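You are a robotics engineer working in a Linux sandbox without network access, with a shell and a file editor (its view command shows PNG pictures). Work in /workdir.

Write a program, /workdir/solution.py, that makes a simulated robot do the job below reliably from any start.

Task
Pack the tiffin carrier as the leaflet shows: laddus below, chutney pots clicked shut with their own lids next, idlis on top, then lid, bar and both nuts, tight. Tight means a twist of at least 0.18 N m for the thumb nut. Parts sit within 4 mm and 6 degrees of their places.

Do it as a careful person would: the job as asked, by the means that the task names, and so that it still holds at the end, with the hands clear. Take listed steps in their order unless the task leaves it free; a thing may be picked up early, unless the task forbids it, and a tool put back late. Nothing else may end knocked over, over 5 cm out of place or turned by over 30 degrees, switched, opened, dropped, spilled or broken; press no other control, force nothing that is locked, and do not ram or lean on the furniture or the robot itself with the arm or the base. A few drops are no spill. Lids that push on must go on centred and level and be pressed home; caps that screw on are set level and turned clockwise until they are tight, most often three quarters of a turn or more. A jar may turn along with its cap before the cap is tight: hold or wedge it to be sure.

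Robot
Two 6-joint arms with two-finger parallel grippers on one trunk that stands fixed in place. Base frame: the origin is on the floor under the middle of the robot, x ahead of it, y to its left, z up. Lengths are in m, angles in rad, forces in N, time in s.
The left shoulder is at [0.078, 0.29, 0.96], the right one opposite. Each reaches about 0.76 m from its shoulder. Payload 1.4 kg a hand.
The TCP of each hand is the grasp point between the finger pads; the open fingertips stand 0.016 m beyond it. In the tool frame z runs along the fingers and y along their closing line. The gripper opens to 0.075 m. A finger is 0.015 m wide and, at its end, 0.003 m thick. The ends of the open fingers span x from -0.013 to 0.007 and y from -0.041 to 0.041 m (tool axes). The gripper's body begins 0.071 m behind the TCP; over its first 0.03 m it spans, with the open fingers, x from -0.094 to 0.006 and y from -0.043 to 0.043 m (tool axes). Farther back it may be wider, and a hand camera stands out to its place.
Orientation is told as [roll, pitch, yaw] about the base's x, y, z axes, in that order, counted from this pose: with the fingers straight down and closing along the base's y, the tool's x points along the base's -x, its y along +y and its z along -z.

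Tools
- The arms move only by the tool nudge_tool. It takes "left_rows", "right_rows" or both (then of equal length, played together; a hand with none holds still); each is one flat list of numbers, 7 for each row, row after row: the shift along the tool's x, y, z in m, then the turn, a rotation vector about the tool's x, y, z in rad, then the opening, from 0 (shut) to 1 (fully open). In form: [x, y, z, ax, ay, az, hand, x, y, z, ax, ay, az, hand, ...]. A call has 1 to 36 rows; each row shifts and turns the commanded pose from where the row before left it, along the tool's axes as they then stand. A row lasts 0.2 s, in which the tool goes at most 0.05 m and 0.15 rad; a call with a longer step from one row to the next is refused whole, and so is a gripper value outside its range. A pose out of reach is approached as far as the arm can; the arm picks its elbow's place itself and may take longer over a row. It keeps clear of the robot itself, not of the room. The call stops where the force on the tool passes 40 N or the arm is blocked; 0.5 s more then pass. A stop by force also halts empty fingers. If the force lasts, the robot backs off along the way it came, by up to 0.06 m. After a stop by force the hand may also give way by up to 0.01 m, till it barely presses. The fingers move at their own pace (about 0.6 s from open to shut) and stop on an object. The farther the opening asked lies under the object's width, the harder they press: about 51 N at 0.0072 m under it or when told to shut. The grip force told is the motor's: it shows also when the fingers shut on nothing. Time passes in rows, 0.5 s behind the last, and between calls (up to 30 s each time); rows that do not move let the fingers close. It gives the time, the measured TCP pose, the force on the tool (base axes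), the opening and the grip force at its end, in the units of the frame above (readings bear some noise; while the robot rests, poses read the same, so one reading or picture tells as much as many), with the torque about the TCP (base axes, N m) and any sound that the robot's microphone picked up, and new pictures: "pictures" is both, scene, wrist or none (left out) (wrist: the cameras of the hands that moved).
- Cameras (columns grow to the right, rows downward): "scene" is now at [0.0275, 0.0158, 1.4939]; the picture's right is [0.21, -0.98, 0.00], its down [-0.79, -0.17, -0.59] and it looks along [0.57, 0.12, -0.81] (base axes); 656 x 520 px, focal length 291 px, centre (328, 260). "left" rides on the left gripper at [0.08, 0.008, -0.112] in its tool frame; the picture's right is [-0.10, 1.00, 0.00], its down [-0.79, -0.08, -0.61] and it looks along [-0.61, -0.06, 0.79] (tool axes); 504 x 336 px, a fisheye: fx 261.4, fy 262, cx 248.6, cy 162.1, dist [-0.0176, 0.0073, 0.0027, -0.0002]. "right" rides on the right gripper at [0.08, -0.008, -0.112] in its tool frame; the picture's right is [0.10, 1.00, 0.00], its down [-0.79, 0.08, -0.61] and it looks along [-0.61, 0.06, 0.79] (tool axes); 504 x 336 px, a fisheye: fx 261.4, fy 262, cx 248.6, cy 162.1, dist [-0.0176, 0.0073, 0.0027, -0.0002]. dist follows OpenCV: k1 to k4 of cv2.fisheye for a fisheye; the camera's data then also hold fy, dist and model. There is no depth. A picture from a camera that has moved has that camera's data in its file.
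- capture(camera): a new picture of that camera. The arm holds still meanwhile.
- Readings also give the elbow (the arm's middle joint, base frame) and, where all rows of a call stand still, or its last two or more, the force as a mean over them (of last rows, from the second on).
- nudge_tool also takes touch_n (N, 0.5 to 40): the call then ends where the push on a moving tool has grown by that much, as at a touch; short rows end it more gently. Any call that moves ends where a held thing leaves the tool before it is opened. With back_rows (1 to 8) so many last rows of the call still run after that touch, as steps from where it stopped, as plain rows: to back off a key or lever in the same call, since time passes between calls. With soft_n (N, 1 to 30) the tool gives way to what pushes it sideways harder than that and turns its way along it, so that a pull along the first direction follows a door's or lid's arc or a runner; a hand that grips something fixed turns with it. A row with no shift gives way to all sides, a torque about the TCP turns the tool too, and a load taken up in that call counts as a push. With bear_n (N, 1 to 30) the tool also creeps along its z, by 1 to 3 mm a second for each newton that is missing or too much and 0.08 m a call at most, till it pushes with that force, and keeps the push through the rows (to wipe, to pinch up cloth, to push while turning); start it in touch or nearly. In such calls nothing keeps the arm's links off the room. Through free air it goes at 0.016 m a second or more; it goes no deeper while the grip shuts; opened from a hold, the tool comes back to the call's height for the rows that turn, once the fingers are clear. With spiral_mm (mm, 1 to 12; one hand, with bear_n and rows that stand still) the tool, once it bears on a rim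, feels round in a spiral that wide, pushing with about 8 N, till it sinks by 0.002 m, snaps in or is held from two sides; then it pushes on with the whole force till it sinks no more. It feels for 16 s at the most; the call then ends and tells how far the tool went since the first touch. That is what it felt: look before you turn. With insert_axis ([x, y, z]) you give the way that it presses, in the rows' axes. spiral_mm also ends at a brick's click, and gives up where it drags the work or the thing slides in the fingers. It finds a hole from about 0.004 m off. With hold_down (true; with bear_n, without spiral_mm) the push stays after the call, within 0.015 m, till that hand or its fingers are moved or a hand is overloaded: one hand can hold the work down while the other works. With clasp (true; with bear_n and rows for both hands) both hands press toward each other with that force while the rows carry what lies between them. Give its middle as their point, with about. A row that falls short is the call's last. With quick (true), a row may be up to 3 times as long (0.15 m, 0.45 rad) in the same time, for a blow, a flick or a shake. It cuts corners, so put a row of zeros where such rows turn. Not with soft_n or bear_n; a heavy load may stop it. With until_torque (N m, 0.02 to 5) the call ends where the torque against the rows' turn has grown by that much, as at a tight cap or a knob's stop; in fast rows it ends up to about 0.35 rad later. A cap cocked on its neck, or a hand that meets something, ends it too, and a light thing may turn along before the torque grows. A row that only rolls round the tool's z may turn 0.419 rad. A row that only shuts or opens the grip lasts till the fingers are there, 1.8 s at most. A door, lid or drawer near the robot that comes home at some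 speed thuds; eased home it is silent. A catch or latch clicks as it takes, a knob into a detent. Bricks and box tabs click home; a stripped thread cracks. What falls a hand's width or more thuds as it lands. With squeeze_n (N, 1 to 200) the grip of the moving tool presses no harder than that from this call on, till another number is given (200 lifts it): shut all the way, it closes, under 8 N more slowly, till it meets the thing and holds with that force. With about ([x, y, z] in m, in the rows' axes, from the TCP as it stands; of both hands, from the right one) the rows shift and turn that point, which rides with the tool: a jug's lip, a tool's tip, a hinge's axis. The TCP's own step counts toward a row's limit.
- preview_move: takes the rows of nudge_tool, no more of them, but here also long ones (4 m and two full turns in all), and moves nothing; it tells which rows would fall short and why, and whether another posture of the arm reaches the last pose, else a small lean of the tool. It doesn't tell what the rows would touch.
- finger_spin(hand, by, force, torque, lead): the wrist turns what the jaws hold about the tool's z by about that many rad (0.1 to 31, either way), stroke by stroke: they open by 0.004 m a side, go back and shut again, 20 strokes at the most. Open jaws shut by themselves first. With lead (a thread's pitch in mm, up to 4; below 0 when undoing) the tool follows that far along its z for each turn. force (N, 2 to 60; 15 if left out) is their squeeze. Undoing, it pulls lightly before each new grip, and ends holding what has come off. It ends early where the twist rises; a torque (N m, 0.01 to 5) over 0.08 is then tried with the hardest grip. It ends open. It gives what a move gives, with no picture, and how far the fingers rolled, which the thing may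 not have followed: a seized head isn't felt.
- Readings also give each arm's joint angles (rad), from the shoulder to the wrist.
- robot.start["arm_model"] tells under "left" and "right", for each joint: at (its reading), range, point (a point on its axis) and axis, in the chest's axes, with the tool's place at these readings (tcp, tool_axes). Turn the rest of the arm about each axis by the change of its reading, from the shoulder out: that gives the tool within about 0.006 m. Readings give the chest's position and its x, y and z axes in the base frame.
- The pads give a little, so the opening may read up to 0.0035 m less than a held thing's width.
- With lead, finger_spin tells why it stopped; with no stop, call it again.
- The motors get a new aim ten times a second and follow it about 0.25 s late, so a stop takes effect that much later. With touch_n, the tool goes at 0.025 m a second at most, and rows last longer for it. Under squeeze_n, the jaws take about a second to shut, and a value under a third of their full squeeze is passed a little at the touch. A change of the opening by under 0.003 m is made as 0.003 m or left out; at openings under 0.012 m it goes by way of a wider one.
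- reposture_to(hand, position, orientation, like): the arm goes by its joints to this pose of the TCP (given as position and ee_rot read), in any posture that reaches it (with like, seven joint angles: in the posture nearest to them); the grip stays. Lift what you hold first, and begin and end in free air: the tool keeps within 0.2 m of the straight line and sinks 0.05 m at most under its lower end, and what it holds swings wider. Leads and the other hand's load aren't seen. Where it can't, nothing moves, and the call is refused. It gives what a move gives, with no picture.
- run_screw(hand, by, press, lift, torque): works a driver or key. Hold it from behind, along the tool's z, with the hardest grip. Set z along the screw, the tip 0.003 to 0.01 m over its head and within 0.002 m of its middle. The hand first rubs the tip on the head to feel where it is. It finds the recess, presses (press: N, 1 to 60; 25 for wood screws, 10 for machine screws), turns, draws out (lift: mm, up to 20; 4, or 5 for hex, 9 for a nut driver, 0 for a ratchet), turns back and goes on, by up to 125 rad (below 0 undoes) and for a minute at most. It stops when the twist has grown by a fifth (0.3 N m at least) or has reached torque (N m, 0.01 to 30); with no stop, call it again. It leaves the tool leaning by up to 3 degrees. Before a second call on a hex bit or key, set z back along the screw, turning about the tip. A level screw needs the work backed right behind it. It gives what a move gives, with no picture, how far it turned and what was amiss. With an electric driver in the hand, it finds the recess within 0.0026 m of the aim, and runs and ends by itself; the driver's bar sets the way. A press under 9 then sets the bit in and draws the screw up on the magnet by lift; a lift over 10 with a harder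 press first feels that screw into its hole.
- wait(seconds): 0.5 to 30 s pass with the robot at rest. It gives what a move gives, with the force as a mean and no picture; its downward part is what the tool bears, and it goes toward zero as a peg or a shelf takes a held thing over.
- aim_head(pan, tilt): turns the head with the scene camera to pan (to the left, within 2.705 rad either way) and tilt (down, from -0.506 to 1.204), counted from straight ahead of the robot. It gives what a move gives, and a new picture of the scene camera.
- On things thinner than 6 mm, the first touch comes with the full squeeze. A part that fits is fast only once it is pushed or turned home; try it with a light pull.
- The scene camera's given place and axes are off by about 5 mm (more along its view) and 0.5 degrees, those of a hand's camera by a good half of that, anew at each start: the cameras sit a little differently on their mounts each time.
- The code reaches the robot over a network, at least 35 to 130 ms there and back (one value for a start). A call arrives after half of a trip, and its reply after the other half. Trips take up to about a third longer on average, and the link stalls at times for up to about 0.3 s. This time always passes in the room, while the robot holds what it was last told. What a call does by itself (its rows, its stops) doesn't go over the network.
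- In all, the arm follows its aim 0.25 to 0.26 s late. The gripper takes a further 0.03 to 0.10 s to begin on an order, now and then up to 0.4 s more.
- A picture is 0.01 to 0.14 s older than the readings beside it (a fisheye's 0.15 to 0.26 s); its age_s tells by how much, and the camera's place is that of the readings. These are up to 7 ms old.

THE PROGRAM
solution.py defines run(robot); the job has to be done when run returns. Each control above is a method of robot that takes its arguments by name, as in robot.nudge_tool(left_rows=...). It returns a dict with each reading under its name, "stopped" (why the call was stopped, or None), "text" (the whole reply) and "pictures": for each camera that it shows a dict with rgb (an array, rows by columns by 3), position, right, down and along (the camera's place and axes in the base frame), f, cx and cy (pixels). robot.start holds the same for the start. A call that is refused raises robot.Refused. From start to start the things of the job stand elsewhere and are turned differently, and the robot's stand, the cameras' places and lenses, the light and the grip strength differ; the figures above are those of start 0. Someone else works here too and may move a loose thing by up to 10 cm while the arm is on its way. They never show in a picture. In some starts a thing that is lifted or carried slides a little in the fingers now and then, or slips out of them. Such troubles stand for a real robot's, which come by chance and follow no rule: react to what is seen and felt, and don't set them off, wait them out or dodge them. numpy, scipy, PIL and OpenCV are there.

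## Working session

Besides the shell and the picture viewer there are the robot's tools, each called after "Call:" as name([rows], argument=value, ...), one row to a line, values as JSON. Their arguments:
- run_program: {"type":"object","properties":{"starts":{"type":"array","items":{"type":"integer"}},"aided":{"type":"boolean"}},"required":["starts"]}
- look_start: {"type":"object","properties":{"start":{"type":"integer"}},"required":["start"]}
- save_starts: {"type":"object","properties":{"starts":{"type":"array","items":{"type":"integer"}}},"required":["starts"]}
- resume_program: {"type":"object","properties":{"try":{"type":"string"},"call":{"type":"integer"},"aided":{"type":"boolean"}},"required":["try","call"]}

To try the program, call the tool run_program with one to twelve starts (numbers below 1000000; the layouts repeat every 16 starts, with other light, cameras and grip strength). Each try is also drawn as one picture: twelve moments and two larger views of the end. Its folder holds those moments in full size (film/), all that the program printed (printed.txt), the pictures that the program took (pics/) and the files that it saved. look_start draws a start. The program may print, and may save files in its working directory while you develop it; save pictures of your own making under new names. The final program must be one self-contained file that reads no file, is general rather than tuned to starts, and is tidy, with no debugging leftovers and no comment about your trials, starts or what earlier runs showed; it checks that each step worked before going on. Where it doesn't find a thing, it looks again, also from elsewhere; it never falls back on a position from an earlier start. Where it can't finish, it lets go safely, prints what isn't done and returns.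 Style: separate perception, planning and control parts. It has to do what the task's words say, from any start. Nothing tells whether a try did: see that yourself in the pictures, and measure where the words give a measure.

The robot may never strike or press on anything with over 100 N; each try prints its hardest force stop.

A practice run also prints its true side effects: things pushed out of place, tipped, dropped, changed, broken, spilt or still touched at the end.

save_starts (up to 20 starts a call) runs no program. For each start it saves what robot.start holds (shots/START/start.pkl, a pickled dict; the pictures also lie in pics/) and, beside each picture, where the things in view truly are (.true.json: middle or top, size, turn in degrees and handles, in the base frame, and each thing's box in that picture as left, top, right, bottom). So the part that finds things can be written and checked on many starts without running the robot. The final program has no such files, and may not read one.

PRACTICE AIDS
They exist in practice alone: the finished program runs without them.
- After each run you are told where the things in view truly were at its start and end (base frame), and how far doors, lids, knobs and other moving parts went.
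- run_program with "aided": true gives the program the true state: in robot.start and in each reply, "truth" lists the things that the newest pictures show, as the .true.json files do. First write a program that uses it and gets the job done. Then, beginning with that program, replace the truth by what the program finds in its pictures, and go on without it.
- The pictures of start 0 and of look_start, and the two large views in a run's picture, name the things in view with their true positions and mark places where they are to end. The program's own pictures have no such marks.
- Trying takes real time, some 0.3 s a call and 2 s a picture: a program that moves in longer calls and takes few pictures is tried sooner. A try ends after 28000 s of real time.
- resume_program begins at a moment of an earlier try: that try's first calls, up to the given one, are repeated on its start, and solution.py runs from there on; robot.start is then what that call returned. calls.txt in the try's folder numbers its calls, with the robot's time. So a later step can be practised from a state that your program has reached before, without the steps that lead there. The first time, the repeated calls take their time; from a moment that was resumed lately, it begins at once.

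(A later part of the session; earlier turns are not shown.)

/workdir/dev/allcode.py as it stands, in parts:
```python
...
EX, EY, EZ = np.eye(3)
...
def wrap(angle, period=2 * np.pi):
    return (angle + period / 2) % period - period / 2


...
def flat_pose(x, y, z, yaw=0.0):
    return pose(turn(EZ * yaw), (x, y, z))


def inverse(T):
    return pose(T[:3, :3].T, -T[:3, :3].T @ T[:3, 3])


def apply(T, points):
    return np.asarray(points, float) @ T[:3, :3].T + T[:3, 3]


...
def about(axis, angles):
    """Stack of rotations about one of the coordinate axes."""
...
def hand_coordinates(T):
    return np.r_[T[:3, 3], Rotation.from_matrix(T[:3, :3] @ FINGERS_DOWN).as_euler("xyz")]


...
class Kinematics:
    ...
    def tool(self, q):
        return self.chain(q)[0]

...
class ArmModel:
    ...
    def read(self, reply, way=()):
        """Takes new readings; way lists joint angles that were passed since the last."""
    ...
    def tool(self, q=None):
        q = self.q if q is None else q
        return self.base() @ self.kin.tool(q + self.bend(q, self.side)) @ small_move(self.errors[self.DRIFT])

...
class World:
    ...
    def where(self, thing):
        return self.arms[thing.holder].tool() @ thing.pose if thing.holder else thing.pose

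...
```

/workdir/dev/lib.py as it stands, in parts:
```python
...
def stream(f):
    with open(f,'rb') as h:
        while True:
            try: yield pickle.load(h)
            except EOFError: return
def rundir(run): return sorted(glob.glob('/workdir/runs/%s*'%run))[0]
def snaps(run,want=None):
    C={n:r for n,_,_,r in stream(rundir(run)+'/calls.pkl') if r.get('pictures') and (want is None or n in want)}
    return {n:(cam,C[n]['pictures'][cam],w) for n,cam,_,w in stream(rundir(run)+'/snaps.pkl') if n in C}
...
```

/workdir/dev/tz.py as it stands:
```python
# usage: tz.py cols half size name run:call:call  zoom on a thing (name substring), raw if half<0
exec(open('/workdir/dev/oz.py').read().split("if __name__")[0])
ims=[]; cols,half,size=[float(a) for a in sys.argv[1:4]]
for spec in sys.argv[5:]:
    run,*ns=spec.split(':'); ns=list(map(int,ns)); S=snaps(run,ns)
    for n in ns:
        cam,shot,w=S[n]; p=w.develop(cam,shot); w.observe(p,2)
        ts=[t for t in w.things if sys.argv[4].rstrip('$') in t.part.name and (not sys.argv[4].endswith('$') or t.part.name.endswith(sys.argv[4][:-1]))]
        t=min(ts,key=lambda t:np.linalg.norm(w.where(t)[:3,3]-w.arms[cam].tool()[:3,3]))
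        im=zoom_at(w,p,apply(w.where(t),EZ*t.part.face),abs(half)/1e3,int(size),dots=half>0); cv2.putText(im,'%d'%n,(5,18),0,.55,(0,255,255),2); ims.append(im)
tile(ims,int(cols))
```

```bash
cd /workdir/dev; export OMP_NUM_THREADS=1 OPENBLAS_NUM_THREADS=1; cat > slides.py <<'E'
from lib import *
import os
NM={'green pot':'chutney pot','red pot':'chutney pot','green pot lid':'pot lid','red pot lid':'pot lid','lid':'tiffin lid','bar':'carrying bar','nut':'thumb nut','frame':'tiffin frame'}
def one(run):
    d=rundir(run); out=[]; cnt=0
    try:
        C={n:r['truth'] for n,_,_,r in stream(d+'/calls.pkl') if r.get('pictures') and r.get('truth')}; last=None
        for n,cam,_,w in stream(d+'/snaps.pkl'):
            held=[t for t in w.things if t.holder==cam]
            if not held or n not in C: last=None; continue
            t=held[0]; c=apply(w.where(t),EZ*t.part.height/2)
            tr=[x for x in C[n] if NM.get(t.part.name,t.part.name).split()[-1] in x['name'] and np.linalg.norm(np.array(x['centre'])-c)<.03]
            if not tr: continue
            tr=min(tr,key=lambda x:np.linalg.norm(np.array(x['centre'])-c)); T=w.arms[cam].tool(); loc=apply(inverse(T),tr['centre']); cnt+=1
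            if last and last[0]==t.slot.start:
                dl=loc-last[1]
                if abs((T[:3,:3]@dl)[2])>.0028 or np.linalg.norm(dl)>.0045: out.append('%s %d-%d %s tool%s world%s tilt %s>%s hand %.2f z%.0f'%(run,last[3],n,t,(dl*1e3).round(1),(about(2,-hand_coordinates(T)[5])@T[:3,:3]@dl*1e3).round(1),last[2],tr['tilt'],hand_coordinates(T)[4],(c[2]-.74)*1e3))
            last=(t.slot.start,loc,tr['tilt'],n)
    except Exception as e: out.append('%s %r'%(run,e))
    return '\n'.join(out)
if __name__=='__main__':
    import multiprocessing
    for l in multiprocessing.Pool(2).imap(one,[os.path.basename(d) for d in sorted(glob.glob('/workdir/runs/02[234]*'))]):
        if l: print(l)
E
time python3 slides.py | cut -c1-150 > /tmp/slides.txt; wc -l /tmp/slides.txt; grep -v -E " frame " /tmp/slides.txt | head -90
```

```text
144 /tmp/slides.txt
022_start3 117-120 laddu tool[ 7.5 -1.7 -0.3] world[-7.5 -1.7 -0.3] tilt 0>0 hand -0.10 z87
022_start3 139-141 laddu tool[ 3.  -3.5 -1.7] world[-3.3 -3.7 -0.3] tilt 1>1 hand -0.50 z83
022_start3 232-235 green pot tool[-2.4  8.2  0.4] world[2.4 8.2 0.2] tilt 0>1 hand -0.19 z131
022_start3 269-272 green pot lid tool[-0.7  7.9  0.1] world[0.7 7.9 0.1] tilt 0>0 hand -0.19 z131
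022_start3 403-406 idli tool[ 6.5 -6.2  0.6] world[-6.5 -6.2 -0.5] tilt 0>1 hand -0.00 z174
022_start3 425-427 idli tool[-3.8  3.5 -0.6] world[3.8 3.5 0.6] tilt 1>1 hand -0.01 z174
022_start4 130-133 laddu tool[26.7  0.6 -5.5] world[-27.3   1.2   0.2] tilt 1>2 hand -0.19 z84
022_start4 152-154 laddu tool[14.6 -8.2 -8.5] world[-16.5  -9.   -0.1] tilt 1>1 hand -0.49 z83
022_start4 190-192 laddu tool[ 6.1 -3.9 -1.1] world[-6.3 -3.8  0.2] tilt 1>1 hand -0.22 z83
022_start4 208-210 laddu tool[ 3.7 -3.  -0.8] world[-3.7 -3.   0.5] tilt 0>0 hand -0.00 z83
022_start4 275-277 green pot tool[-4.4 19.1  0.5] world[ 4.4 19.1  0.2] tilt 0>0 hand -0.20 z131
022_start4 299-301 red pot tool[10.4  5.2 -2.4] world[-10.7   5.2   0.2] tilt 0>1 hand -0.21 z128
022_start4 407-409 idli tool[11.5  8.5 -0.1] world[-11.5   8.5   0.1] tilt 0>0 hand 0.00 z169
022_start4 535-538 idli tool[ 1.6 24.4 -2.8] world[-1.6 24.6 -0.8] tilt 0>0 hand -0.00 z169
022_start4 554-562 idli tool[ -5.5 -20.5  -2.2] world[  5.5 -20.2   4.2] tilt 3>9 hand -0.01 z52
022_start4 579-582 idli tool[ 1.5 25.5 -4. ] world[-1.5 25.8  0.2] tilt 1>1 hand 0.00 z168
022_start4 582-584 idli tool[ 0.  -2.  -3.1] world[ 0.  -1.5  3.4] tilt 1>8 hand 0.01 z127
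022_start4 584-593 idli tool[  1.1 -25.    2.2] world[ -1.1 -25.    1.2] tilt 8>14 hand -0.04 z51
022_start5 134-137 laddu tool[-6.5  7.2 -0.6] world[6.5 7.2 0.4] tilt 2>2 hand -0.09 z84
022_start5 159-161 laddu tool[-1.6  4.8  0.5] world[1.4 4.8 0.7] tilt 1>1 hand -0.51 z85
022_start5 203-206 laddu tool[-4.6  9.8  1.8] world[ 4.6  9.9 -0.6] tilt 0>1 hand -0.10 z86
022_start5 254-256 pot tin tool[ 1.8 -4.3 -0.2] world[-1.9 -4.3 -0.1] tilt 1>0 hand -0.19 z189
022_start5 284-287 green pot tool[-6.6 -7.6  1.6] world[ 6.8 -7.6 -0.1] tilt 1>0 hand -0.21 z128
022_start5 308-310 red pot tool[-7.7  0.9  1.5] world[7.8 0.9 0.2] tilt 1>1 hand -0.22 z127
022_start5 430-432 idli tool[-6.2  4.4  0. ] world[ 6.2  4.4 -0.6] tilt 1>0 hand 0.00 z170
022_start5 454-457 idli tool[ 1.1 11.7 -0.1] world[-1.1 11.7  0. ] tilt 1>1 hand 0.01 z172
022_start5 481-483 idli tool[-2.6 -9.4  1.4] world[ 2.7 -9.4 -1.2] tilt 0>0 hand -0.10 z173
022_start5 518-520 lid tool[ 3.1 -3.5 -1.9] world[-3.6 -3.5  0.6] tilt 0>0 hand -0.39 z211
022_start5 550-552 bar tool[-2.3  5.3  0.3] world[2.3 5.3 0.6] tilt 1>1 hand -0.39 z199
022_start8 132-135 laddu tool[  3.8 -13.9   1.3] world[ -3.8 -14.   -0.4] tilt 0>0 hand -0.09 z83
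022_start8 156-158 laddu tool[-2.3 -8.3  1.1] world[ 3.  -8.2 -0.5] tilt 1>2 hand -0.52 z84
022_start8 276-279 green pot tool[11.2  7.3 -1.3] world[-11.3   7.3  -0.9] tilt 0>1 hand -0.19 z130
022_start8 298-300 red pot tool[ 6.6 -4.6 -1.2] world[-6.7 -4.6 -0.1] tilt 0>0 hand -0.20 z126
022_start8 412-415 idli tool[14.5  2.2  0.6] world[-14.5   2.1  -0.8] tilt 0>0 hand 0.01 z168
022_start8 436-439 idli tool[  9.6 -12.4  -1.5] world[ -9.6 -12.4   0.2] tilt 1>2 hand 0.02 z170
022_start8 458-460 idli tool[ 3.3  9.2 -0.8] world[-3.3  9.2  0.8] tilt 1>0 hand -0.01 z172
022_start8 637-639 bar tool[-4.1 -6.4  0.7] world[ 4.1 -6.4  0.9] tilt 2>2 hand -0.38 z200
023_start0 229-231 laddu tool[-1.9 -4.3  1. ] world[ 2.2 -4.1 -1. ] tilt 1>3 hand -0.24 z94
023_start0 257-260 pot tin tool[ 3.5  2.5 -2.8] world[-4.5  2.6  0.1] tilt 1>2 hand -0.64 z204
023_start0 342-344 red pot tool[-1.6 -2.6  5.3] world[ 4.5 -2.8 -2.9] tilt 0>2 hand -0.71 z126
023_start0 358-362 red pot tool[ 5.5  3.3 -0.1] world[-4.2  3.2 -3.7] tilt 3>4 hand -0.69 z53
023_start1 123-126 laddu tool[17.8  2.6 -3.1] world[-18.    2.9  -0.8] tilt 0>1 hand -0.20 z83
023_start1 166-168 laddu tool[ 9.6 -8.8 -0.3] world[-9.7 -8.8 -0.8] tilt 0>1 hand -0.21 z84
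023_start1 232-235 green pot tool[-10.2  13.8   3.2] world[10.6 13.9 -0.9] tilt 1>1 hand -0.20 z128
023_start1 253-255 red pot tool[ 8.   4.7 -1.1] world[-8.1  4.7 -0.5] tilt 0>0 hand -0.20 z126
023_start1 358-360 idli tool[7.  8.8 0.7] world[-7.   8.8 -0.5] tilt 0>1 hand 0.02 z171
023_start1 378-380 idli tool[-3.7 14.7  0.3] world[ 3.7 14.7 -0.3] tilt 0>0 hand 0.00 z172
023_start1 406-408 idli tool[-10.7   6.5   1.3] world[10.8  6.4 -0.4] tilt 0>1 hand -0.09 z171
023_start1 424-426 idli tool[10.2 -3.2 -0.6] world[-10.2  -3.2  -0.4] tilt 0>1 hand -0.09 z171
023_start1 443-446 lid tool[ 8.1 18.9 -0.6] world[-8.1 18.9  0.7] tilt 0>0 hand 0.01 z211
023_start1 468-470 bar tool[ 5.2 -6.7 -1. ] world[-5.3 -6.7 -0.4] tilt 1>1 hand -0.27 z200
023_start4 115-118 laddu tool[24.9  0.6 -5.1] world[-25.4   1.2   0.1] tilt 1>0 hand -0.19 z83
023_start4 135-137 laddu tool[14.  -8.2 -8.6] world[-16.   -8.9   0.2] tilt 3>3 hand -0.50 z87
023_start4 160-162 laddu tool[ 5.3 -3.  -0.3] world[-5.3 -2.9 -0.5] tilt 1>1 hand -0.22 z83
023_start4 241-244 green pot tool[-12.9  21.4   1.1] world[12.9 21.4  0.6] tilt 0>1 hand -0.10 z130
023_start4 260-262 red pot tool[11.   5.3 -1.9] world[-11.1   5.3  -0.4] tilt 0>1 hand -0.21 z126
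023_start4 368-370 idli tool[11.7  9.8  0.4] world[-11.7   9.8  -0.2] tilt 0>1 hand 0.01 z172
023_start4 385-388 idli tool[-2.9 23.9  0. ] world[ 2.9 23.9 -0.4] tilt 0>1 hand 0.01 z171
023_start4 424-426 idli tool[-11.5  10.1   0.4] world[11.5 10.1  0.7] tilt 0>0 hand -0.09 z174
023_start4 500-502 bar tool[ 4.5 -7.5 -2.4] world[-5.1 -7.5  0.5] tilt 1>1 hand -0.39 z203
023_start6 145-148 laddu tool[-4.4  4.   0.4] world[ 4.5  3.9 -0.4] tilt 3>3 hand -0.11 z83
023_start6 206-209 laddu tool[-3.3  5.   5.5] world[ 3.8  5.4 -4.7] tilt 2>1 hand -0.11 z83
023_start6 288-291 red pot tool[-2.6 -5.4  1.9] world[ 3.1 -5.5  0. ] tilt 1>2 hand -0.59 z128
023_start6 376-378 divided tin tool[ 0.8 -1.1  6.1] world[ 1.6 -1.2 -6. ] tilt 1>2 hand -0.39 z186
023_start6 430-433 idli tool[2.7 6.1 0.1] world[-2.7  6.1 -0.3] tilt 0>3 hand -0.00 z171
023_start6 456-459 idli tool[-2.3 -5.3  1. ] world[ 2.3 -5.3 -1. ] tilt 0>0 hand 0.01 z170
023_start6 498-500 idli tool[-2.4 -5.6  0.6] world[ 2.4 -5.6 -0.4] tilt 1>1 hand -0.09 z173
023_start6 572-575 nut tool[-3.5  5.8  2.8] world[ 4.6  5.8 -0.4] tilt 0>0 hand -0.60 z207
023_start6 589-593 nut tool[ 4.4 -0.5 -0.7] world[-4.1 -0.5 -1.9] tilt 1>5 hand -0.59 z194
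023_start6 742-744 nut tool[-1.7  3.7  2.5] world[ 2.7  3.7 -1.1] tilt 0>1 hand -0.59 z201
023_start6 758-763 nut tool[-4.4  0.7 -0.9] world[2.8 0.8 3.4] tilt 1>8 hand -0.70 z190
023_start6 763-767 nut tool[ 5.2 -2.   1.2] world[-3.6 -2.  -3.9] tilt 8>1 hand -0.60 z193
023_start6 767-770 nut tool[-2.1 -0.6 -2.2] world[ 0.3 -0.4  3. ] tilt 1>1 hand -0.67 z183
023_start6 915-919 nut tool[ 1.6 -3.9 -2.4] world[-2.8 -4.   0.7] tilt 1>0 hand -0.73 z45
023_start6 936-938 nut tool[-2.9  4.1  3.4] world[ 4.3  4.1 -1.1] tilt 0>1 hand -0.61 z203
023_start9 110-112 laddu tool[ 4.2 -1.9 -0.8] world[-4.2 -2.   0.2] tilt 1>0 hand -0.10 z82
023_start9 129-132 laddu tool[-0.7 -9.   1.8] world[ 0.8 -9.1 -0.9] tilt 0>0 hand -0.10 z82
023_start9 212-215 green pot tool[ 6.1  4.7 -0.9] world[-6.1  4.7 -0.2] tilt 1>1 hand -0.19 z131
023_start9 229-231 red pot tool[ 2.1 -5.7 -0. ] world[-2.1 -5.7 -0.5] tilt 0>1 hand -0.21 z127
023_start9 341-343 idli tool[ 4.1 -4.6 -0.8] world[-4.1 -4.6  0.7] tilt 0>0 hand -0.01 z172
023_start9 362-365 idli tool[8.8 1.6 2.8] world[-8.8  1.5 -2.7] tilt 0>1 hand 0.01 z172
023_start9 387-389 idli tool[ 3.3  5.5 -0.2] world[-3.3  5.5 -0.2] tilt 0>1 hand -0.09 z172
023_start9 427-430 lid tool[10.1 -3.4 -1.5] world[-10.2  -3.4   0.4] tilt 0>1 hand -0.11 z209
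023_start9 457-459 bar tool[-3.7 -1.6  2.6] world[ 4.3 -1.6 -1. ] tilt 1>1 hand -0.38 z199
024_start11 110-113 laddu tool[ 5.8 12.1 -0.7] world[-5.8 12.1 -0.9] tilt 1>2 hand -0.10 z83
024_start11 180-182 laddu tool[-0.4  4.3  1.5] world[ 0.6  4.4 -1. ] tilt 1>1 hand -0.11 z81
024_start11 247-250 green pot tool[-13.2   1.9   2.1] world[13.4  1.9  0.5] tilt 1>0 hand -0.20 z129
024_start11 281-283 red pot tool[-0.4  4.7  0.2] world[ 0.4  4.7 -0.2] tilt 0>1 hand -0.20 z129
024_start11 393-395 idli tool[ 0.3 10.8  0.6] world[-0.3 10.8 -0.5] tilt 0>1 hand 0.01 z173
024_start11 422-425 idli tool[-13.3   2.8  -0.8] world[13.3  2.8  0.7] tilt 1>0 hand 0.00 z170
real	0m5.752s
user	0m5.046s
sys	0m2.112s
```

```bash
cd /workdir/dev; export OMP_NUM_THREADS=1 OPENBLAS_NUM_THREADS=1; sed -i 's/or np.linalg.norm(dl)>.0045:/or np.linalg.norm(dl)>.003 and gap(T,last[4])[0]<.06:/; s/tr\[.tilt.\],n)$/tr["tilt"],n,T)/; s/02\[234\]\*/0[12][0-9]*/' slides.py; python3 slides.py | cut -c1-150 > /tmp/slides.txt; wc -l /tmp/slides.txt; grep -v -E "Error|^01[0-5]" /tmp/slides.txt | grep -v " nut " | head -70
```

```text
41 /tmp/slides.txt
016_start0 150-152 laddu tool[1.1 1.1 3.8] world[ 0.8 -0.1 -4. ] tilt 0>3 hand -0.45 z103
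016_start0 152-154 laddu tool[ 3.6 -3.5 -0.6] world[-3.9 -3.2 -0. ] tilt 3>2 hand -0.43 z58
016_start0 174-176 laddu tool[-1.   1.4  4.1] world[ 1.8  0.8 -4. ] tilt 0>1 hand -0.20 z91
016_start0 193-195 laddu tool[-0.5 -2.5  3.4] world[ 1.2 -2.4 -3.2] tilt 2>1 hand -0.21 z95
016_start11 132-135 laddu tool[-8.6 -2.9 11.6] world[12.  -5.8 -6.2] tilt 0>3 hand -0.41 z95
016_start11 135-137 laddu tool[ 3.4 -1.3 -0.2] world[-3.4 -1.2 -0.8] tilt 3>2 hand -0.41 z39
016_start6 296-298 red pot tool[ 3.3  2.  -0.9] world[-3.3  2.  -1.1] tilt 1>0 hand -0.60 z78
017_start2 126-128 laddu tool[ 3.1  0.4 -1.3] world[-3.3  0.5  0.6] tilt 2>1 hand -0.21 z40
017_start5 144-146 laddu tool[1.3 2.6 5.9] world[ 1.6  3.1 -5.6] tilt 2>1 hand -0.50 z90
017_start7 85-87 divided tin tool[ 0.9 -2.9 -0.2] world[-0.9 -2.9  0.1] tilt 1>1 hand -0.09 z168
022_start2 472-474 lid tool[-1.8 -3.8  0.3] world[ 1.7 -3.8  0.3] tilt 0>0 hand -0.30 z190
022_start2 474-478 lid tool[0.9 3.  0.2] world[-0.8  2.9 -0.5] tilt 0>1 hand -0.28 z181
022_start4 554-562 idli tool[ -5.5 -20.5  -2.2] world[  5.5 -20.2   4.2] tilt 3>9 hand -0.01 z52
022_start4 582-584 idli tool[ 0.  -2.  -3.1] world[ 0.  -1.5  3.4] tilt 1>8 hand 0.01 z127
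022_start7 142-145 laddu tool[-2.4  1.9  0.3] world[2.2 1.9 1.1] tilt 0>0 hand -0.50 z37
022_start8 565-567 idli tool[-2.8  2.4 -1.2] world[2.7 2.5 1.3] tilt 0>3 hand -0.06 z170
023_start0 121-124 laddu tool[ 1.2  3.  -0.7] world[-1.2  3.1 -0.3] tilt 6>6 hand -0.49 z39
023_start0 342-344 red pot tool[-1.6 -2.6  5.3] world[ 4.5 -2.8 -2.9] tilt 0>2 hand -0.71 z126
023_start0 358-362 red pot tool[ 5.5  3.3 -0.1] world[-4.2  3.2 -3.7] tilt 3>4 hand -0.69 z53
023_start0 594-596 idli tool[ 1.  -2.3 -1.8] world[-1.9 -2.3  0.8] tilt 1>1 hand -0.69 z124
023_start6 206-209 laddu tool[-3.3  5.   5.5] world[ 3.8  5.4 -4.7] tilt 2>1 hand -0.11 z83
023_start6 376-378 divided tin tool[ 0.8 -1.1  6.1] world[ 1.6 -1.2 -6. ] tilt 1>2 hand -0.39 z186
024_start12 508-511 idli tool[-2.3 -2.2 -0.1] world[ 2.3 -2.2  0.1] tilt 0>0 hand 0.00 z133
024_start16 434-437 idli tool[-2.4  2.4  0.2] world[2.2 2.4 0.9] tilt 1>1 hand -0.31 z134
024_start22 179-182 laddu tool[-1.9 -2.9 -0.1] world[ 1.9 -2.9  0.2] tilt 1>1 hand -0.21 z38
024_start22 283-288 red pot tool[-4.8  0.1 -3.1] world[2.5 0.4 5.2] tilt 2>42 hand -0.57 z88
024_start22 318-321 red pot tool[ 3.2  2.1 -1. ] world[-3.3  2.1 -0.8] tilt 1>2 hand -0.54 z81
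024_start22 346-348 red pot tool[-2.4 -1.8  1.5] world[ 2.9 -1.8 -0.1] tilt 5>1 hand -0.51 z21
```

```bash
cd /workdir/dev; export OMP_NUM_THREADS=1 OPENBLAS_NUM_THREADS=1; cat food3.py; python3 food3.py 024 2>&1 | cut -c1-220 | head -80
```

```text
exec(open('/workdir/dev/lib.py').read())
import re
# true offsets of the food from its place in its tin, at the last picture that lists it; believed offset at APPROVE
for run in sys.argv[1:]:
    log = open(rundir(run) + '/log.txt').read(); cks = {int(b): int(a) for a, b in re.findall(r'\[(\d+)\] CHECKPOINT (\d+)', log)}
    hist = {}
    for n, name, kw, r in stream(rundir(run) + '/calls.pkl'):
        T = r.get('truth') or []
        for x in T:
            if x['name'] in ('laddu', 'idli'):
                c = np.array(x['centre']); tins = [t for t in T if t['name'] == 'divided tin' and np.hypot(*(np.array(t['centre']) - c)[:2]) < .05 and 0 < c[2] - t['foot_top_z'][0] < (.0245 if x['name']=='laddu' else .0185)]
                if tins:
                    t = tins[0]; p = apply(inverse(flat_pose(*t['centre'][:2], 0, np.radians(wrap(t['yaw'] + 40, 180) - 40))), c)[:2]
                    hist.setdefault((x['name'], *np.sign(p).astype(int)), []).append((n, (np.abs(p) - .023) * 1e3))
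    print(run, ' '.join('%s[%.0f,%.0f>%.0f,%.0f@%d]' % (k[0][0], *v[min(1,len(v)-1)][1], *v[-1][1], v[-1][0]) for k, v in hist.items()))
024 l[-0,-1>3,1@1005] l[0,-1>-0,1@1005] l[-4,-0>-3,-3@1005] l[0,1>1,-2@1005] i[-1,-3>-1,-2@1005] i[0,-2>0,-2@1005] i[-2,6>-3,6@1005] i[-2,-1>-1,-1@1005]
```

```bash
cd /workdir/dev; export OMP_NUM_THREADS=1 OPENBLAS_NUM_THREADS=1; python3 food3.py 024_start10 024_start11 024_start12 024_start13 024_start14 024_start15 024_start16 024_start22; for s in 10 11 12 13 14 15 16 22; do echo $s $(grep -E "(LEAVE|APPROVE) (laddu|idli)" ../runs/024_start$s/log.txt | sed 's/\[ */[/g' | awk '{printf "%s%s%s,%s,%s ", ($2=="LEAVE"?"| ":">"), substr($3,1,1),$4,$5,$6}'); done; cat ../start0/pics/000_scene.true.json 2>/dev/null | head -5; ls ../start0/pics
```

```text
024_start10 l[-0,-1>3,1@1005] l[0,-1>-0,1@1005] l[-4,-0>-3,-3@1005] l[0,1>1,-2@1005] i[-1,-3>-1,-2@1005] i[0,-2>0,-2@1005] i[-2,6>-3,6@1005] i[-2,-1>-1,-1@1005]
024_start11 l[-1,-0>-3,-1@1100] l[-1,-0>1,-2@1100] l[0,-1>3,-0@1100] l[1,2>-1,-0@1100] i[5,-1>4,-2@1100] i[-1,2>-1,0@1100] i[-1,1>-1,1@1100] i[-2,-2>-2,-2@1100]
024_start12 l[-1,-1>2,-0@1080] l[0,1>-3,1@1080] l[-1,0>-4,1@1080] l[-1,0>3,1@1080] i[-0,-0>-2,0@1080] i[0,-1>0,-1@1080] i[0,2>0,2@1080] i[0,-1>0,-1@1080]
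024_start13 l[-1,-1>8,-3@1078] l[-0,-1>-3,0@1078] l[0,0>9,-5@1078] l[-1,1>-4,-2@1078] i[1,2>0,1@1078] i[1,1>0,1@1078] i[2,-1>0,-1@1078] i[1,-1>-1,-2@1078]
024_start14 l[-0,1>-5,6@1077] l[-1,0>9,-4@1077] l[-1,-1>-4,-5@1077] l[-1,-1>9,-5@1077] i[0,-1>-1,-2@1077] i[-1,0>-2,1@1077] i[-1,0>-2,1@1077] i[1,0>-1,-0@1077]
024_start15 l[-1,-0>4,-4@1168] l[-2,1>-6,0@1168] l[-1,0>-5,1@1168] l[-1,-0>4,-1@1168] i[1,0>0,1@1168] i[-2,0>-1,1@1168] i[-2,0>-1,-0@1168] i[3,1>2,1@1168]
024_start16 l[4,0>2,-3@992] l[-0,-2>3,0@992] l[1,0>-3,3@992] l[-1,-1>2,0@992] i[-1,-0>-1,-0@992] i[-0,-0>0,-0@992] i[-2,-1>-0,0@992] i[1,-1>2,-0@992]
024_start22 l[-1,-2>7,-2@1212] l[2,-1>-3,-0@1212] l[-2,0>-3,-4@1212] l[0,-2>0,-2@245] i[1,0>2,0@1212] i[-0,-2>1,-1@1212] i[1,0>0,0@1212] i[-1,1>0,0@1212]
10 | l[0.3,0.,1.1 >l[0.1,0.8,0.4 | l[-0.3,-0.3,0.9 >l[-1.2,0.9,1.1 | l[-0.2,0.4,1.4 >l[1.6,-0.2,1.4 | l[0.1,0.2,1.1 >l[0.2,0.8,0.6 | i[-0.4,-0.,5.1 >i[-2.1,1.6,0.1 | i[-0.3,0.9,5.7 >i[1.2,0.7,-0.5 | i[-0.4,0.2,5.4 >i[-5.4,-3.1,-0.4 | i[0.,0.8,5.4 >i[1.3,0.8,0.2
11 | l[0.,-0.4,0.7 >l[2.,-0.3,0.8 | l[0.,-0.3,0.8 >l[0.2,-1.1,0.7 | l[-0.2,0.5,4. >l[0.9,0.6,0.5 | l[-0.1,-0.1,1. >l[1.,0.3,0.4 | i[-0.1,-0.7,5.5 >i[3.3,5.1,1.3 | i[-0.5,-0.3,5.6 >i[0.1,-3.1,-1.2 | i[-0.4,-0.8,8.2 >i[-1.1,1.4,-0.1 | i[0.,0.3,5.8 >i[0.4,0.9,-0.3
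12 | l[0.1,0.7,1. >l[1.,0.6,0.6 | l[0.5,-0.8,1.3 >l[0.7,-0.9,0.9 | l[-0.,-0.3,4.2 >l[0.7,-0.7,0.5 | l[-0.3,0.2,1.2 >l[-0.6,1.2,0.6 | i[-0.1,-0.4,5.3 >i[0.5,1.2,-0.3 | i[-0.4,-0.8,5.1 >i[0.4,-0.4,-0.2 | i[0.8,-1.3,3.5 >i[0.4,0.1,-0.5 | i[0.6,0.1,5.7 >i[2.,2.4,0.5
13 | l[0.6,-0.6,0.7 >l[1.8,1.6,0.8 | l[-0.5,-0.8,0.9 >l[0.9,-0.8,0.9 | l[-0.7,0.5,0.9 >l[0.2,0.1,0.8 | l[-0.2,-0.5,0.9 >l[0.4,-0.3,0.9 | i[0.2,-0.8,8.7 >i[0.8,-1.2,-0.3 | i[0.2,0.5,5.8 >i[0.4,1.4,0.3 | i[0.5,-0.3,4.7 >i[2.,3.1,0.9 | i[-0.2,0.9,5.4 >i[0.3,1.,-0.1
14 | l[0.2,-0.2,1.1 >l[1.3,2.2,0.3 | l[0.6,0.1,0.2 >l[-0.8,0.1,1. | l[0.,0.,1.3 >l[0.9,1.,0.9 | l[0.3,0.2,1.6 >l[1.,-0.2,0.9 | i[0.6,0.3,5.8 >i[-0.5,0.7,-0.1 | i[-0.2,0.7,5.1 >i[0.3,1.8,0.2 | i[-0.2,0.5,8.7 >i[-0.7,1.3,-0.5 | i[-0.4,0.8,5.6 >i[-0.3,0.7,-0.3
15 | l[-0.1,-0.,1.7 >l[1.8,2.8,0.7 | l[0.1,0.3,1.7 >l[1.6,-0.1,0.8 | l[-0.3,-0.3,0.6 >l[0.4,-1.2,0.7 | l[0.3,0.5,0.9 >l[0.9,0.4,0.8 | i[0.1,0.4,7.2 >i[0.8,0.1,-0.1 | i[-0.2,-0.3,7.7 >i[0.3,-0.2,0.2 | i[0.3,-0.2,3.9 >i[1.1,0.8,0.2 | i[0.3,0.4,4.8 >i[3.,3.,1.1
16 | l[0.9,0.1,0. >l[1.,2.3,1.8 | l[0.6,-0.6,3.2 >l[0.3,0.4,1.5 | l[-0.7,-0.5,1. >l[0.6,-0.5,0.7 | l[0.3,-0.,1.1 >l[1.,0.5,0.9 | i[0.6,0.2,5.7 >i[1.2,0.7,0.7 | i[0.5,0.3,8.8 >i[-1.8,2.6,1.4 | i[-0.,-0.7,4.3 >i[-0.5,0.1,0.1 | i[0.5,0.4,5. >i[-1.,1.9,0.6
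22 | l[-0.4,0.7,0.7 >l[0.8,1.5,1.2 | l[-0.7,0.4,0.6 >l[-1.9,4.3,1. | l[0.9,-0.3,1.2 >l[1.7,-0.2,1.1 | l[0.9,0.3,2.2 >l[1.5,0.6,1.1 | i[-0.2,-0.7,5. >i[0.4,1.3,-0.3 | i[0.,0.1,4.7 >i[0.9,0.3,-0.2 | i[-0.3,0.1,4.5 >i[1.1,2.8,0.2 | i[0.6,-0.2,4.1 >i[1.1,1.1,-0.4
000_left.json
000_left.png
000_right.json
000_right.png
000_scene.json
000_scene.png
```

```bash
cd /workdir/dev; export OMP_NUM_THREADS=1 OPENBLAS_NUM_THREADS=1; cat > food4.py <<'E'
exec(open('/workdir/dev/lib.py').read())
import re
for run in sys.argv[2:]:
    log = open(rundir(run) + '/log.txt').read(); st = [(int(a),int(b)) for a, b in re.findall(r'\[(\d+)\] STEP (\d+)', log)]
    hist = {}
    for n, name, kw, r in stream(rundir(run) + '/calls.pkl'):
        T = r.get('truth') or []
        for x in T:
            if x['name'] == sys.argv[1]:
                c = np.array(x['centre']); tins = [t for t in T if t['name'] == 'divided tin' and np.hypot(*(np.array(t['centre']) - c)[:2]) < .05 and 0 < c[2] - t['foot_top_z'][0] < (.0245 if x['name']=='laddu' else .0185)]
                if tins:
                    t = tins[0]; p = apply(inverse(flat_pose(*t['centre'][:2], 0, np.radians(wrap(t['yaw'] + 40, 180) - 40))), c)[:2]
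                    hist.setdefault(tuple(np.sign(p).astype(int)), []).append((n, (p - .023*np.sign(p)) * 1e3, r.get('clock')))
    print(run)
    for k,v in hist.items():
        out=[]; last=None
        for n,p,c in v:
            if last is None or np.linalg.norm(p-last)>1.7: out.append('s%d/%d(%.0f,%.0f)'%(max(b for a,b in st if a<n),n,*p)); last=p
        print('  ',*k,' '.join(out))
E
python3 food4.py laddu 024_start15 024_start16 024_start22 024_start10 024_start12 023_start4 023_start9 | cut -c1-250
```

```text
024_start15
   1 1 s6/129(-1,-0) s6/131(-1,-2) s6/135(0,-4) s26/1059(2,-3) s27/1080(4,-4)
   -1 1 s7/153(2,1) s26/1061(5,1)
   -1 -1 s8/174(1,-0) s26/1040(3,0) s26/1071(5,-0)
   1 -1 s9/197(-1,3) s9/198(-1,0) s24/917(1,2) s26/1071(3,1)
024_start16
   1 1 s6/130(4,0) s14/359(3,-3) s28/986(2,-3)
   -1 1 s7/153(0,-2) s7/160(-1,-0) s7/163(0,1) s14/359(-2,-0)
   1 -1 s8/179(1,-0) s14/359(-2,-3)
   -1 -1 s9/198(1,1) s14/359(-2,-1)
024_start22
   1 1 s6/145(-1,-2) s12/289(10,-4) s23/954(8,-4) s24/1052(7,-2)
   -1 1 s7/163(-1,-1) s7/167(-4,-4) s12/289(6,-4) s23/948(5,-2) s24/1044(3,-1)
   -1 -1 s8/184(2,-0) s12/289(6,1) s23/971(4,2) s26/1087(3,4)
   1 -1 s9/205(1,3)
024_start10
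   1 1 s6/135(-0,-1) s22/637(2,-0) s26/905(0,1) s26/913(2,0)
   -1 1 s7/157(-0,-2) s18/475(-1,0) s26/916(1,1)
   -1 -1 s8/182(4,0) s8/184(2,-0) s18/475(1,2) s26/916(3,3)
   1 -1 s9/202(0,-1) s22/637(1,1)
024_start12
   1 1 s6/152(0,-3) s6/154(-1,-1) s21/662(1,0) s25/960(-1,-1) s26/1060(1,-0)
   -1 1 s7/179(-0,1) s26/1024(2,1)
   -1 -1 s8/199(1,-0) s26/1060(3,-1)
   1 -1 s9/218(-1,-1) s22/712(-0,1) s26/1060(1,-1)
023_start4
   1 1 s6/122(-1,0) s6/126(-1,-4) s22/549(-5,-5) s23/723(-5,9) s23/737(-3,6) s24/870(-1,6) s27/968(1,7)
   -1 1 s7/145(-2,0) s22/549(-7,-1) s23/707(-6,-5) s23/711(-9,-5) s23/726(-4,-5) s25/883(-2,-4)
   1 -1 s8/165(-1,0) s22/549(-5,2) s23/707(-2,1) s23/711(-5,0) s23/715(-3,1) s23/723(-5,4) s23/726(-1,4) s27/943(2,4)
   -1 -1 s9/187(1,-0) s22/542(0,2) s22/549(-9,5) s23/707(-2,-1) s23/711(-5,-1) s23/715(-5,1) s23/723(-9,4) s23/726(-6,4) s25/883(-4,5) s27/959(-3,4)
023_start9
   -1 1 s6/117(-0,-1) s9/176(1,0) s22/495(-3,-0) s22/501(6,0) s22/506(4,9)
   1 1 s7/136(-1,0) s22/495(-5,-1) s22/501(10,-5) s22/509(7,-4) s22/514(9,-4)
   1 -1 s8/156(-1,2) s22/495(-5,1) s22/501(9,5) s22/509(7,4) s22/514(9,4)
   -1 -1 s9/172(-0,2) s9/173(-1,-0) s14/300(1,1) s22/495(-4,0) s22/501(5,1) s22/506(5,4) s22/827(5,6) s26/1012(6,4)
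```

View /workdir/start0/pics/000_scene.png

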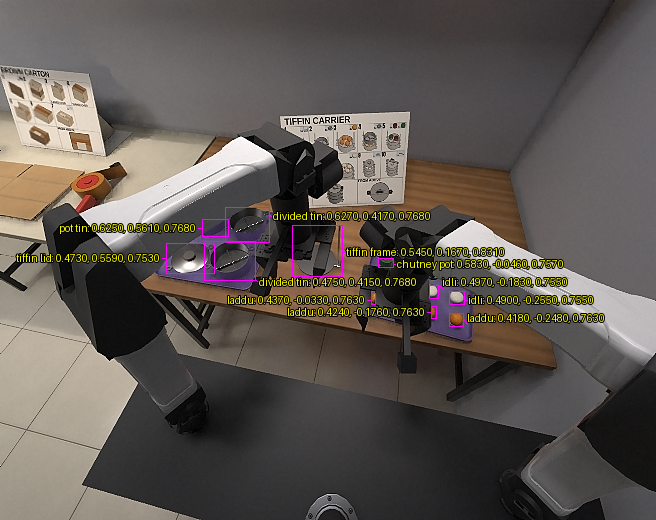

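```bash
cd /workdir/dev; export OMP_NUM_THREADS=1 OPENBLAS_NUM_THREADS=1; cat > jolts.py <<'E'
exec(open('/workdir/dev/lib.py').read())
import re
# true moves of the frame (>=1.9 mm or 2 deg) after the laddus
for d in sorted(glob.glob('/workdir/runs/%s*'%sys.argv[1])):
    log = open(d + '/log.txt').read(); st = [(int(a),int(b)) for a, b in re.findall(r'\[(\d+)\] STEP (\d+)', log)]; last=None; out=[]
    for n, name, kw, r in stream(d + '/calls.pkl'):
        s=max([b for a,b in st if a<n],default=0)
        for x in r.get('truth') or []:
            if x['name']=='tiffin frame' and s>=6:
                p=np.array([*x['centre'][:2],np.radians(x['yaw'])*.055])*1e3
                if last is None: last=p; ln=n
                if np.linalg.norm(p-last)>1.9: out.append('s%d/%d-%d(%.0f,%.0f,%.0fd)'%(s,ln,n,*(p-last)[:2],(p-last)[2]/.96)); last=p
                ln=n
    print(d[-7:],' '.join(out[:14]))
E
python3 jolts.py 024 | cut -c1-330
```

```text
start10 s18/474-475(0,-2,2d) s26/904-905(0,-1,-2d)
start11 
start12 
start13 s26/924-925(0,-2,-2d) s27/1013-1014(4,-4,5d) s27/1014-1015(-1,-4,4d) s27/1055-1056(1,2,0d)
start14 s26/871-872(-2,-1,-1d) s26/876-877(-2,2,0d) s26/891-892(3,-2,0d) s26/907-908(-2,1,0d) s26/915-916(-2,2,0d) s26/922-923(-1,2,0d) s26/923-924(5,-5,0d) s26/946-947(-2,1,0d) s26/952-953(-1,2,-1d) s26/953-954(3,-3,0d) s26/966-967(-2,2,0d) s26/979-980(-1,-1,-2d) s27/1019-1020(5,1,5d) s27/1026-1027(2,-3,-1d)
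start15 s24/905-906(0,-2,-1d) s26/1074-1075(1,0,-2d)
start16 s14/358-359(0,5,6d)
start22 s28/1203-1204(0,0,-2d)
```

```bash
cd /workdir; grep -n "" runs/024_start16/log.txt | sed -n '/\[35[0-9]\]/p;/\[36[0-9]\]/p;/\[37[0-9]\]/p' | cut -c1-190; sed -n '/^class Cap/,/^class Nut/p' src/c_parts.py; grep -h "press " runs/024_*/log.txt | awk '{print $3,$4}' | sort | uniq -c
```

```text
425:[350] look r cam 0.4mm 0.07deg tra:100 fra:87 greC:70(1.1,2.3) red:100 pot:80 div:78
426:[351]   move r 31 [392. 117. 877.] err [0.2 1.7 2.4] 0.7deg dq [  0.  -9.   9. -11.  -5.  -0.] bend 0.44 F [-1.3, -1.5, -0.7] w 0.3
427:[352] look r cam 1.0mm 0.28deg tra:76 fra:58(2.1,0.3) greC:74(2.0,0.9) red:81(1.7,0.4) pot:75(1.4,0.9) div:67
428:[353]   move r 6 [393. 118. 857.] err [0.2 1.  3.7] 0.4deg dq [-0. -5. -4.  3. -4. -0.] bend 0.55 F [-4.5, -4.5, -0.5] w 0.3
429:[354]      pulse [  0.    7.1   4.3  -3.2   0.  -11. ] got [ -1.1  11.7   6.4  -5.6  -1.  -10.3]
430:[355]    >> nudge_tool None ['heard: snap']
431:[355]      pulse [ 0.  -4.6 -3.   3.1  0.   2.2] got [ 1.  -4.2 -1.1 -0.3  0.3  2.6]
432:[355]   settle True 2 pulses [-0.2 -1.  -4.8 -6.6  1.9 -1.6] -> [-0.  -0.3  0.6 -0.7 -0.2 -8.7]
433:[356]   move r 3 [393. 117. 851.] err [0.6 0.4 3.8] 0.1deg dq [ -0.   1. -17.  14.   0.   2.] bend 0.56 F [0.8, 0.5, 1.3] w 0.3
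434:[357]   move r 6 [393. 116. 870.] err [ 0.1 -1.  -5.7] 0.7deg dq [-2. 15. -8.  4. -1. -1.] bend 0.44 F [-0.7, -0.4, -1.1] w 0.3
435:[358] look r cam 0.2mm 0.13deg tra:76 fra:74(2.0,0.5) greC:74(1.9,1.0) red:82(1.7,0.5) pot:92(1.7,0.6) div:52
436:[358] CHECKPOINT 13
437:[358] TRUE frame [411. 103.] -42.0| tin(1,-0,z9,y0) tin(1,-1,z54,y1) laddu(29,23,z13,t6) laddu(-21,24,z15) laddu(25,-23,z15,t1) laddu(-20,-22,z15) pot(-26,-1,z60) pot(27,0,z60)
438:[358] STEP 14 the red pot's lid
439:[359]   move r 29 [ 573. -128.  796.] err [-0.2  0.4 -1.6] 0.1deg dq [ 1.  3. -0. -2.  2.  1.] bend 0.84 F [1.3, 0.7, 0.0] w 59.8
440:[360] look r cam 0.5mm 0.12deg tra:100 fra:61(4.0,2.1) idl:80 idl:80 idl:100 redC:89 nut:77 bar:89 pot!25(3.8,1.9)
441:[360]   settle True 0 pulses [ 0.3 -0.8  0.   1.2  1.4  1.4] -> [ 0.3 -0.8  0.   1.2  1.4  1.4]
442:[361]   move r 7 [ 573. -130.  763.] err [-0.7 -0.8 -1. ] 0.0deg dq [-1. -2.  8. -5. -1. -2.] bend 0.88 F [0.2, 0.1, 0.3] w 59.8
443:[362]      pulse [ 0.   0.   0.  -4.1 -3.1  2.3] got [-0.6 -0.4  0.4 -4.  -1.2  3.7]
444:[362]   settle True 1 pulses [ 0.7  0.9  0.   0.4 -0.4 -0.7] -> [-0.   0.7 -0.4 -2.7  1.6  2.2]
445:[363] look r cam 0.4mm 0.07deg tra:94 fra:56 idl:83 idl:93 idl:61 redC:72 nut:82 bar:85 div!16
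446:[365]   move r 7 [ 574. -130.  795.] err [ 0.4 -0.6 -1. ] 0.2deg dq [-1.  6. -7.  4. -1. -0.] bend 0.84 F [4.4, 0.5, -0.4] w 49.0
447:[366] look r cam 0.5mm 0.07deg tra:100 fra:82 idl:77 idl:80 idl:100 redC:100(0.3,1.0) nut:85 bar:88 pot!32
448:[367]   move r 27 [426.  82. 886.] err [-0.  -1.5 -2. ] 0.3deg dq [-1. -1. 10. -5.  2. -0.] bend 0.57 F [-1.3, -3.2, -1.2] w 49.0
449:[368] look r cam 0.4mm 0.10deg tra:100 fra!0(4.8,2.4) idl:93 idl:97 idl:97 redC:86(0.1,0.3) greC:90(4.6,2.5) red:77(5.2,2.5) nut:70 nut:59 idl:97 bar:82 pot:87(4.6,2.6) div:65
450:[369]      pulse [  9.9   0.   -7.1 -10.3 -15.2 -15.2] got [ 12.2  -0.1 -18.9  -4.4 -12.  -16. ]
451:[370]      pulse [ -2.7   5.8   3.2   0.    0.  -15. ] got [ -2.7  13.4  -3.    3.7   1.4 -12. ]
452:[370]   settle True 2 pulses [-2.8  7.   1.7  2.8  4.8 44.7] -> [-0.2  0.   2.5  5.   1.2  8.6]
453:[371]   move r 7 [424.  88. 855.] err [ 0.2 -0.   5.1] 0.2deg dq [-1. -8. -5.  9. -1. -3.] bend 0.69 F [-5.4, -7.2, -0.9] w 49.0
454:[372] look r cam 1.0mm 0.12deg tra:100 tra:100 fra!0 idl:97 idl:97 idl:97 redC:86(0.3,0.1) greC:84 idl:100 bar:80 pot:85 div:72
455:[373]      pulse [ 0.  10.4  0.  -4.4  7.7  0. ] got [ 2.2 16.6  1.9 -5.5  7.2  0.2]
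456:[374]      pulse [ 0.  -7.1  0.   0.   3.2  1.5] got [-0.8 -5.7  2.7 -2.5  4.2  0.3]
457:[374]   settle True 2 pulses [ 1.5 -0.5 -4.9 -4.   0.5 -3.4] -> [-0.1  0.3  1.3  8.1  4.   0.4]
458:[375] look r cam 0.2mm 0.04deg tra:100 tra:100 idl:93 idl:93 idl:97 redC:82(0.1,0.1) greC:81 idl:100 bar:76 pot:77 div:68
459:[376]   move r 4 [424.  87. 842.] err [ 0.  -0.3 -2.1] 0.2deg dq [-0.  6. -3.  1. -0. -1.] bend 0.70 F [0.4, 0.8, -0.2] w 49.0
460:[376]   DIP red pot lid [-0.2 -1.1 -4.9] frame unseen 0.00
461:[376]   LEAVE red pot lid [  0.8  -0.7  -0.9  -3.6 -12.7   2.5]
462:[379]   move r 9 [424.  87. 884.] err [-0.1  0.2 -2.5] 0.1deg dq [ 1.  1.  8. -8.  1.  1.] bend 0.55 F [1.7, 1.5, -0.9] w 54.2
class Cap(Part):
    radius, height, face = CAP_R, CAP_H, CAP_H / 2
    width, squeeze, spare = 2 * CAP_R, LIGHT_SQUEEZE, 0.011

    def __init__(self, colour):
        self.name, self.colour = colour + " pot lid", colour

    def holds(self):
        return upright_pinches(0.005, 0.003, 0.0015)

    def outline(self, eye):
        a = bearing(eye)
        return [ring(EZ * CAP_H, CAP_R, self.colour, 28, (a + 1.2, a + 2 * np.pi - 1.2)),
                ring(EZ * 0.0, CAP_R, self.colour, 18, (a - 1.3, a + 1.3))]


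class Bar(Part):
    name, period, radius, height, face = "bar", np.pi, BAR_Y, BAR_TOP, BAR_TOP
    width, release, weight, hole = 0.052, 0.010, 0.5, 0.0

    def holds(self):
        return pinches(grid([0], [0], [HANDLE_Z - 0.004], [0], -TILTS, [np.pi / 2]), 0.008)

    def outline(self, eye):
        x, y, z = BAR_X, BAR_Y, BAR_TOP
        edges = [line((-x, s * y, z), (x, s * y, z), s * EY, "steel", 24) for s in (1, -1)]
        edges += [line((s * x, -y, z), (s * x, y, z), s * EX, "steel", 8) for s in (1, -1)]
        edges += [ring(np.array([s * ROD_X, 0, z]), BAR_HOLE_R, "dark", 10) for s in (1, -1)]
        ends = [np.array([s * 0.8 * HANDLE_X, 0, HANDLE_Z]) for s in (1, -1)]
        return edges + cylinder_sides(eye, *ends, HANDLE_R, "dark", 8)

    def cans(self):
        return ([(x, 0, 0, BAR_Y, 0, BAR_TOP) for x in np.linspace(-ROD_X, ROD_X, 9)]
                + [(x, 0, 0, HANDLE_R, HANDLE_Z - HANDLE_R, HANDLE_Z + HANDLE_R) for x in np.linspace(-0.018, 0.018, 5)])


class Nut(Part):
     13 12 False
      8 20 False
      5 20 True
      8 26 True
```

```bash
cd /workdir; grep -n "" runs/024_start16/log.txt | sed -n '/\[33[6-9]\]/p;/\[34[0-9]\]/p' | cut -c1-190; cd dev; export OMP_NUM_THREADS=1 OPENBLAS_NUM_THREADS=1; python3 tz.py 3 110 480 "green pot lid" 024_start16:350:352:358; python3 - <<'E'
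from lib import *
for n,name,kw,r in stream(rundir('024_start16')+'/calls.pkl'):
    if n in (350,352,358,360): print(n,[(x['name'],x['centre'],x['foot_top_z'],x['tilt'],x['yaw']) for x in r['truth'] if x['name'] in('pot lid','chutney pot','tiffin frame','pot tin') or 'lid' in x['name']])
E
```

```text
409:[336]   move r 7 [ 571. -202.  803.] err [2.9 0.  4.2] 0.7deg dq [-1. -5. -7. -0. -1. -2.] bend 0.81 F [2.6, -0.7, -1.0] w 48.6
410:[337] look r cam 0.4mm 0.09deg tra:96 fra:61 idl:97 idl:96 idl:83 redC:100 greC:100(0.4,1.1) nut:89 nut:100 idl:92 bar:91 pot:60 div!21
411:[338]   move r 26 [395. 105. 884.] err [ 0.2 -1.3 -3.2] 0.5deg dq [-1.  2.  7. -4.  5.  2.] bend 0.64 F [-1.6, -2.2, -1.6] w 48.6
412:[339] look r cam 0.8mm 0.11deg tra:100 fra:68 greC:89(0.2,0.3) red:100(1.2,0.4) gre:87 pot:87 div:77
413:[340]      pulse [ 3.2 -5.1  0.   0.  -5.6 -7.5] got [ 2.6 -3.4  1.3 -0.6 -6.1 -9.8]
414:[340]   settle True 1 pulses [-1.3  2.3  3.   4.5 -0.8 14.7] -> [ 0.1  0.4  1.2 -3.2  2.9  2.9]
415:[341]   move r 8 [394. 106. 846.] err [-1.1 -0.8 -2.5] 0.6deg dq [ 0.  6. -3.  6.  0.  1.] bend 0.75 F [0.4, -0.4, -1.1] w 48.6
416:[342] look r cam 0.1mm 0.03deg greC:86(0.3,0.2) red:100(1.0,1.8) pot:74(0.8,1.9) div:77
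417:[343]      pulse [ 0.  -4.8  0.   0.  -4.1  7.9] got [-0.3 -5.5  0.4  0.1 -1.1  5.8]
418:[344]      pulse [ 0.   0.   0.   0.  -3.2  0. ] got [-0.9  0.4 -0.9  0.4 -2.7  0.6]
419:[344]   settle True 2 pulses [-0.9  0.4  2.7  9.  -5.6 30.4] -> [-0.2  0.1 -0.2  4.3 -8.3 34.2]
420:[345] look r cam 0.2mm 0.06deg greC:83(0.2,0.0) red:100 pot:73 div:82
421:[346]   move r 5 [394. 107. 846.] err [1.  1.  3.2] 0.4deg dq [-0. -3. -6.  2. -0.  0.] bend 0.74 F [-6.3, -4.6, -2.5] w 48.6
422:[346]   DIP green pot lid [ 0.1 -0.8  0.6] frame unseen 0.39
423:[346]   LEAVE green pot lid [  0.8  -0.2   4.6   1.5   8.8 -33.5]
424:[349]   move r 8 [394. 107. 886.] err [0.  0.1 2.3] 0.2deg dq [ 0. -5. -0.  2. -0. -0.] bend 0.62 F [6.4, 5.0, 1.7] w 53.6
350 [('tiffin frame', [0.411, 0.103, 0.831], [0.74, 0.921], 0, -42.0), ('pot tin', [0.411, 0.102, 0.818], [0.794, 0.842], 0, -41.0), ('tiffin lid', [0.473, 0.559, 0.753], [0.744, 0.763], 0, -41.0), ('chutney pot', [0.391, 0.12, 0.813], [0.8, 0.827], 0, -46.0), ('chutney pot', [0.431, 0.085, 0.813], [0.8, 0.827], 0, -154.0)]
352 [('tiffin frame', [0.411, 0.103, 0.831], [0.74, 0.921], 0, -42.0), ('pot tin', [0.411, 0.102, 0.818], [0.794, 0.842], 0, -41.0), ('tiffin lid', [0.473, 0.559, 0.753], [0.744, 0.763], 0, -41.0), ('chutney pot', [0.391, 0.12, 0.813], [0.8, 0.827], 0, -46.0), ('chutney pot', [0.431, 0.085, 0.813], [0.8, 0.827], 0, -154.0)]
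358 [('tiffin frame', [0.411, 0.103, 0.831], [0.74, 0.921], 0, -42.0), ('pot tin', [0.411, 0.102, 0.818], [0.794, 0.842], 0, -41.0), ('tiffin lid', [0.473, 0.559, 0.753], [0.744, 0.763], 0, -41.0), ('chutney pot', [0.391, 0.12, 0.813], [0.8, 0.827], 0, -46.0), ('chutney pot', [0.431, 0.085, 0.813], [0.8, 0.827], 0, -154.0)]
360 [('tiffin frame', [0.411, 0.108, 0.831], [0.74, 0.921], 0, -36.0), ('pot tin', [0.411, 0.107, 0.818], [0.794, 0.842], 0, -36.0), ('tiffin lid', [0.473, 0.559, 0.753], [0.744, 0.763], 0, -41.0), ('chutney pot', [0.389, 0.123, 0.813], [0.8, 0.827], 0, -41.0), ('chutney pot', [0.432, 0.092, 0.813], [0.8, 0.827], 0, -149.0)]
```

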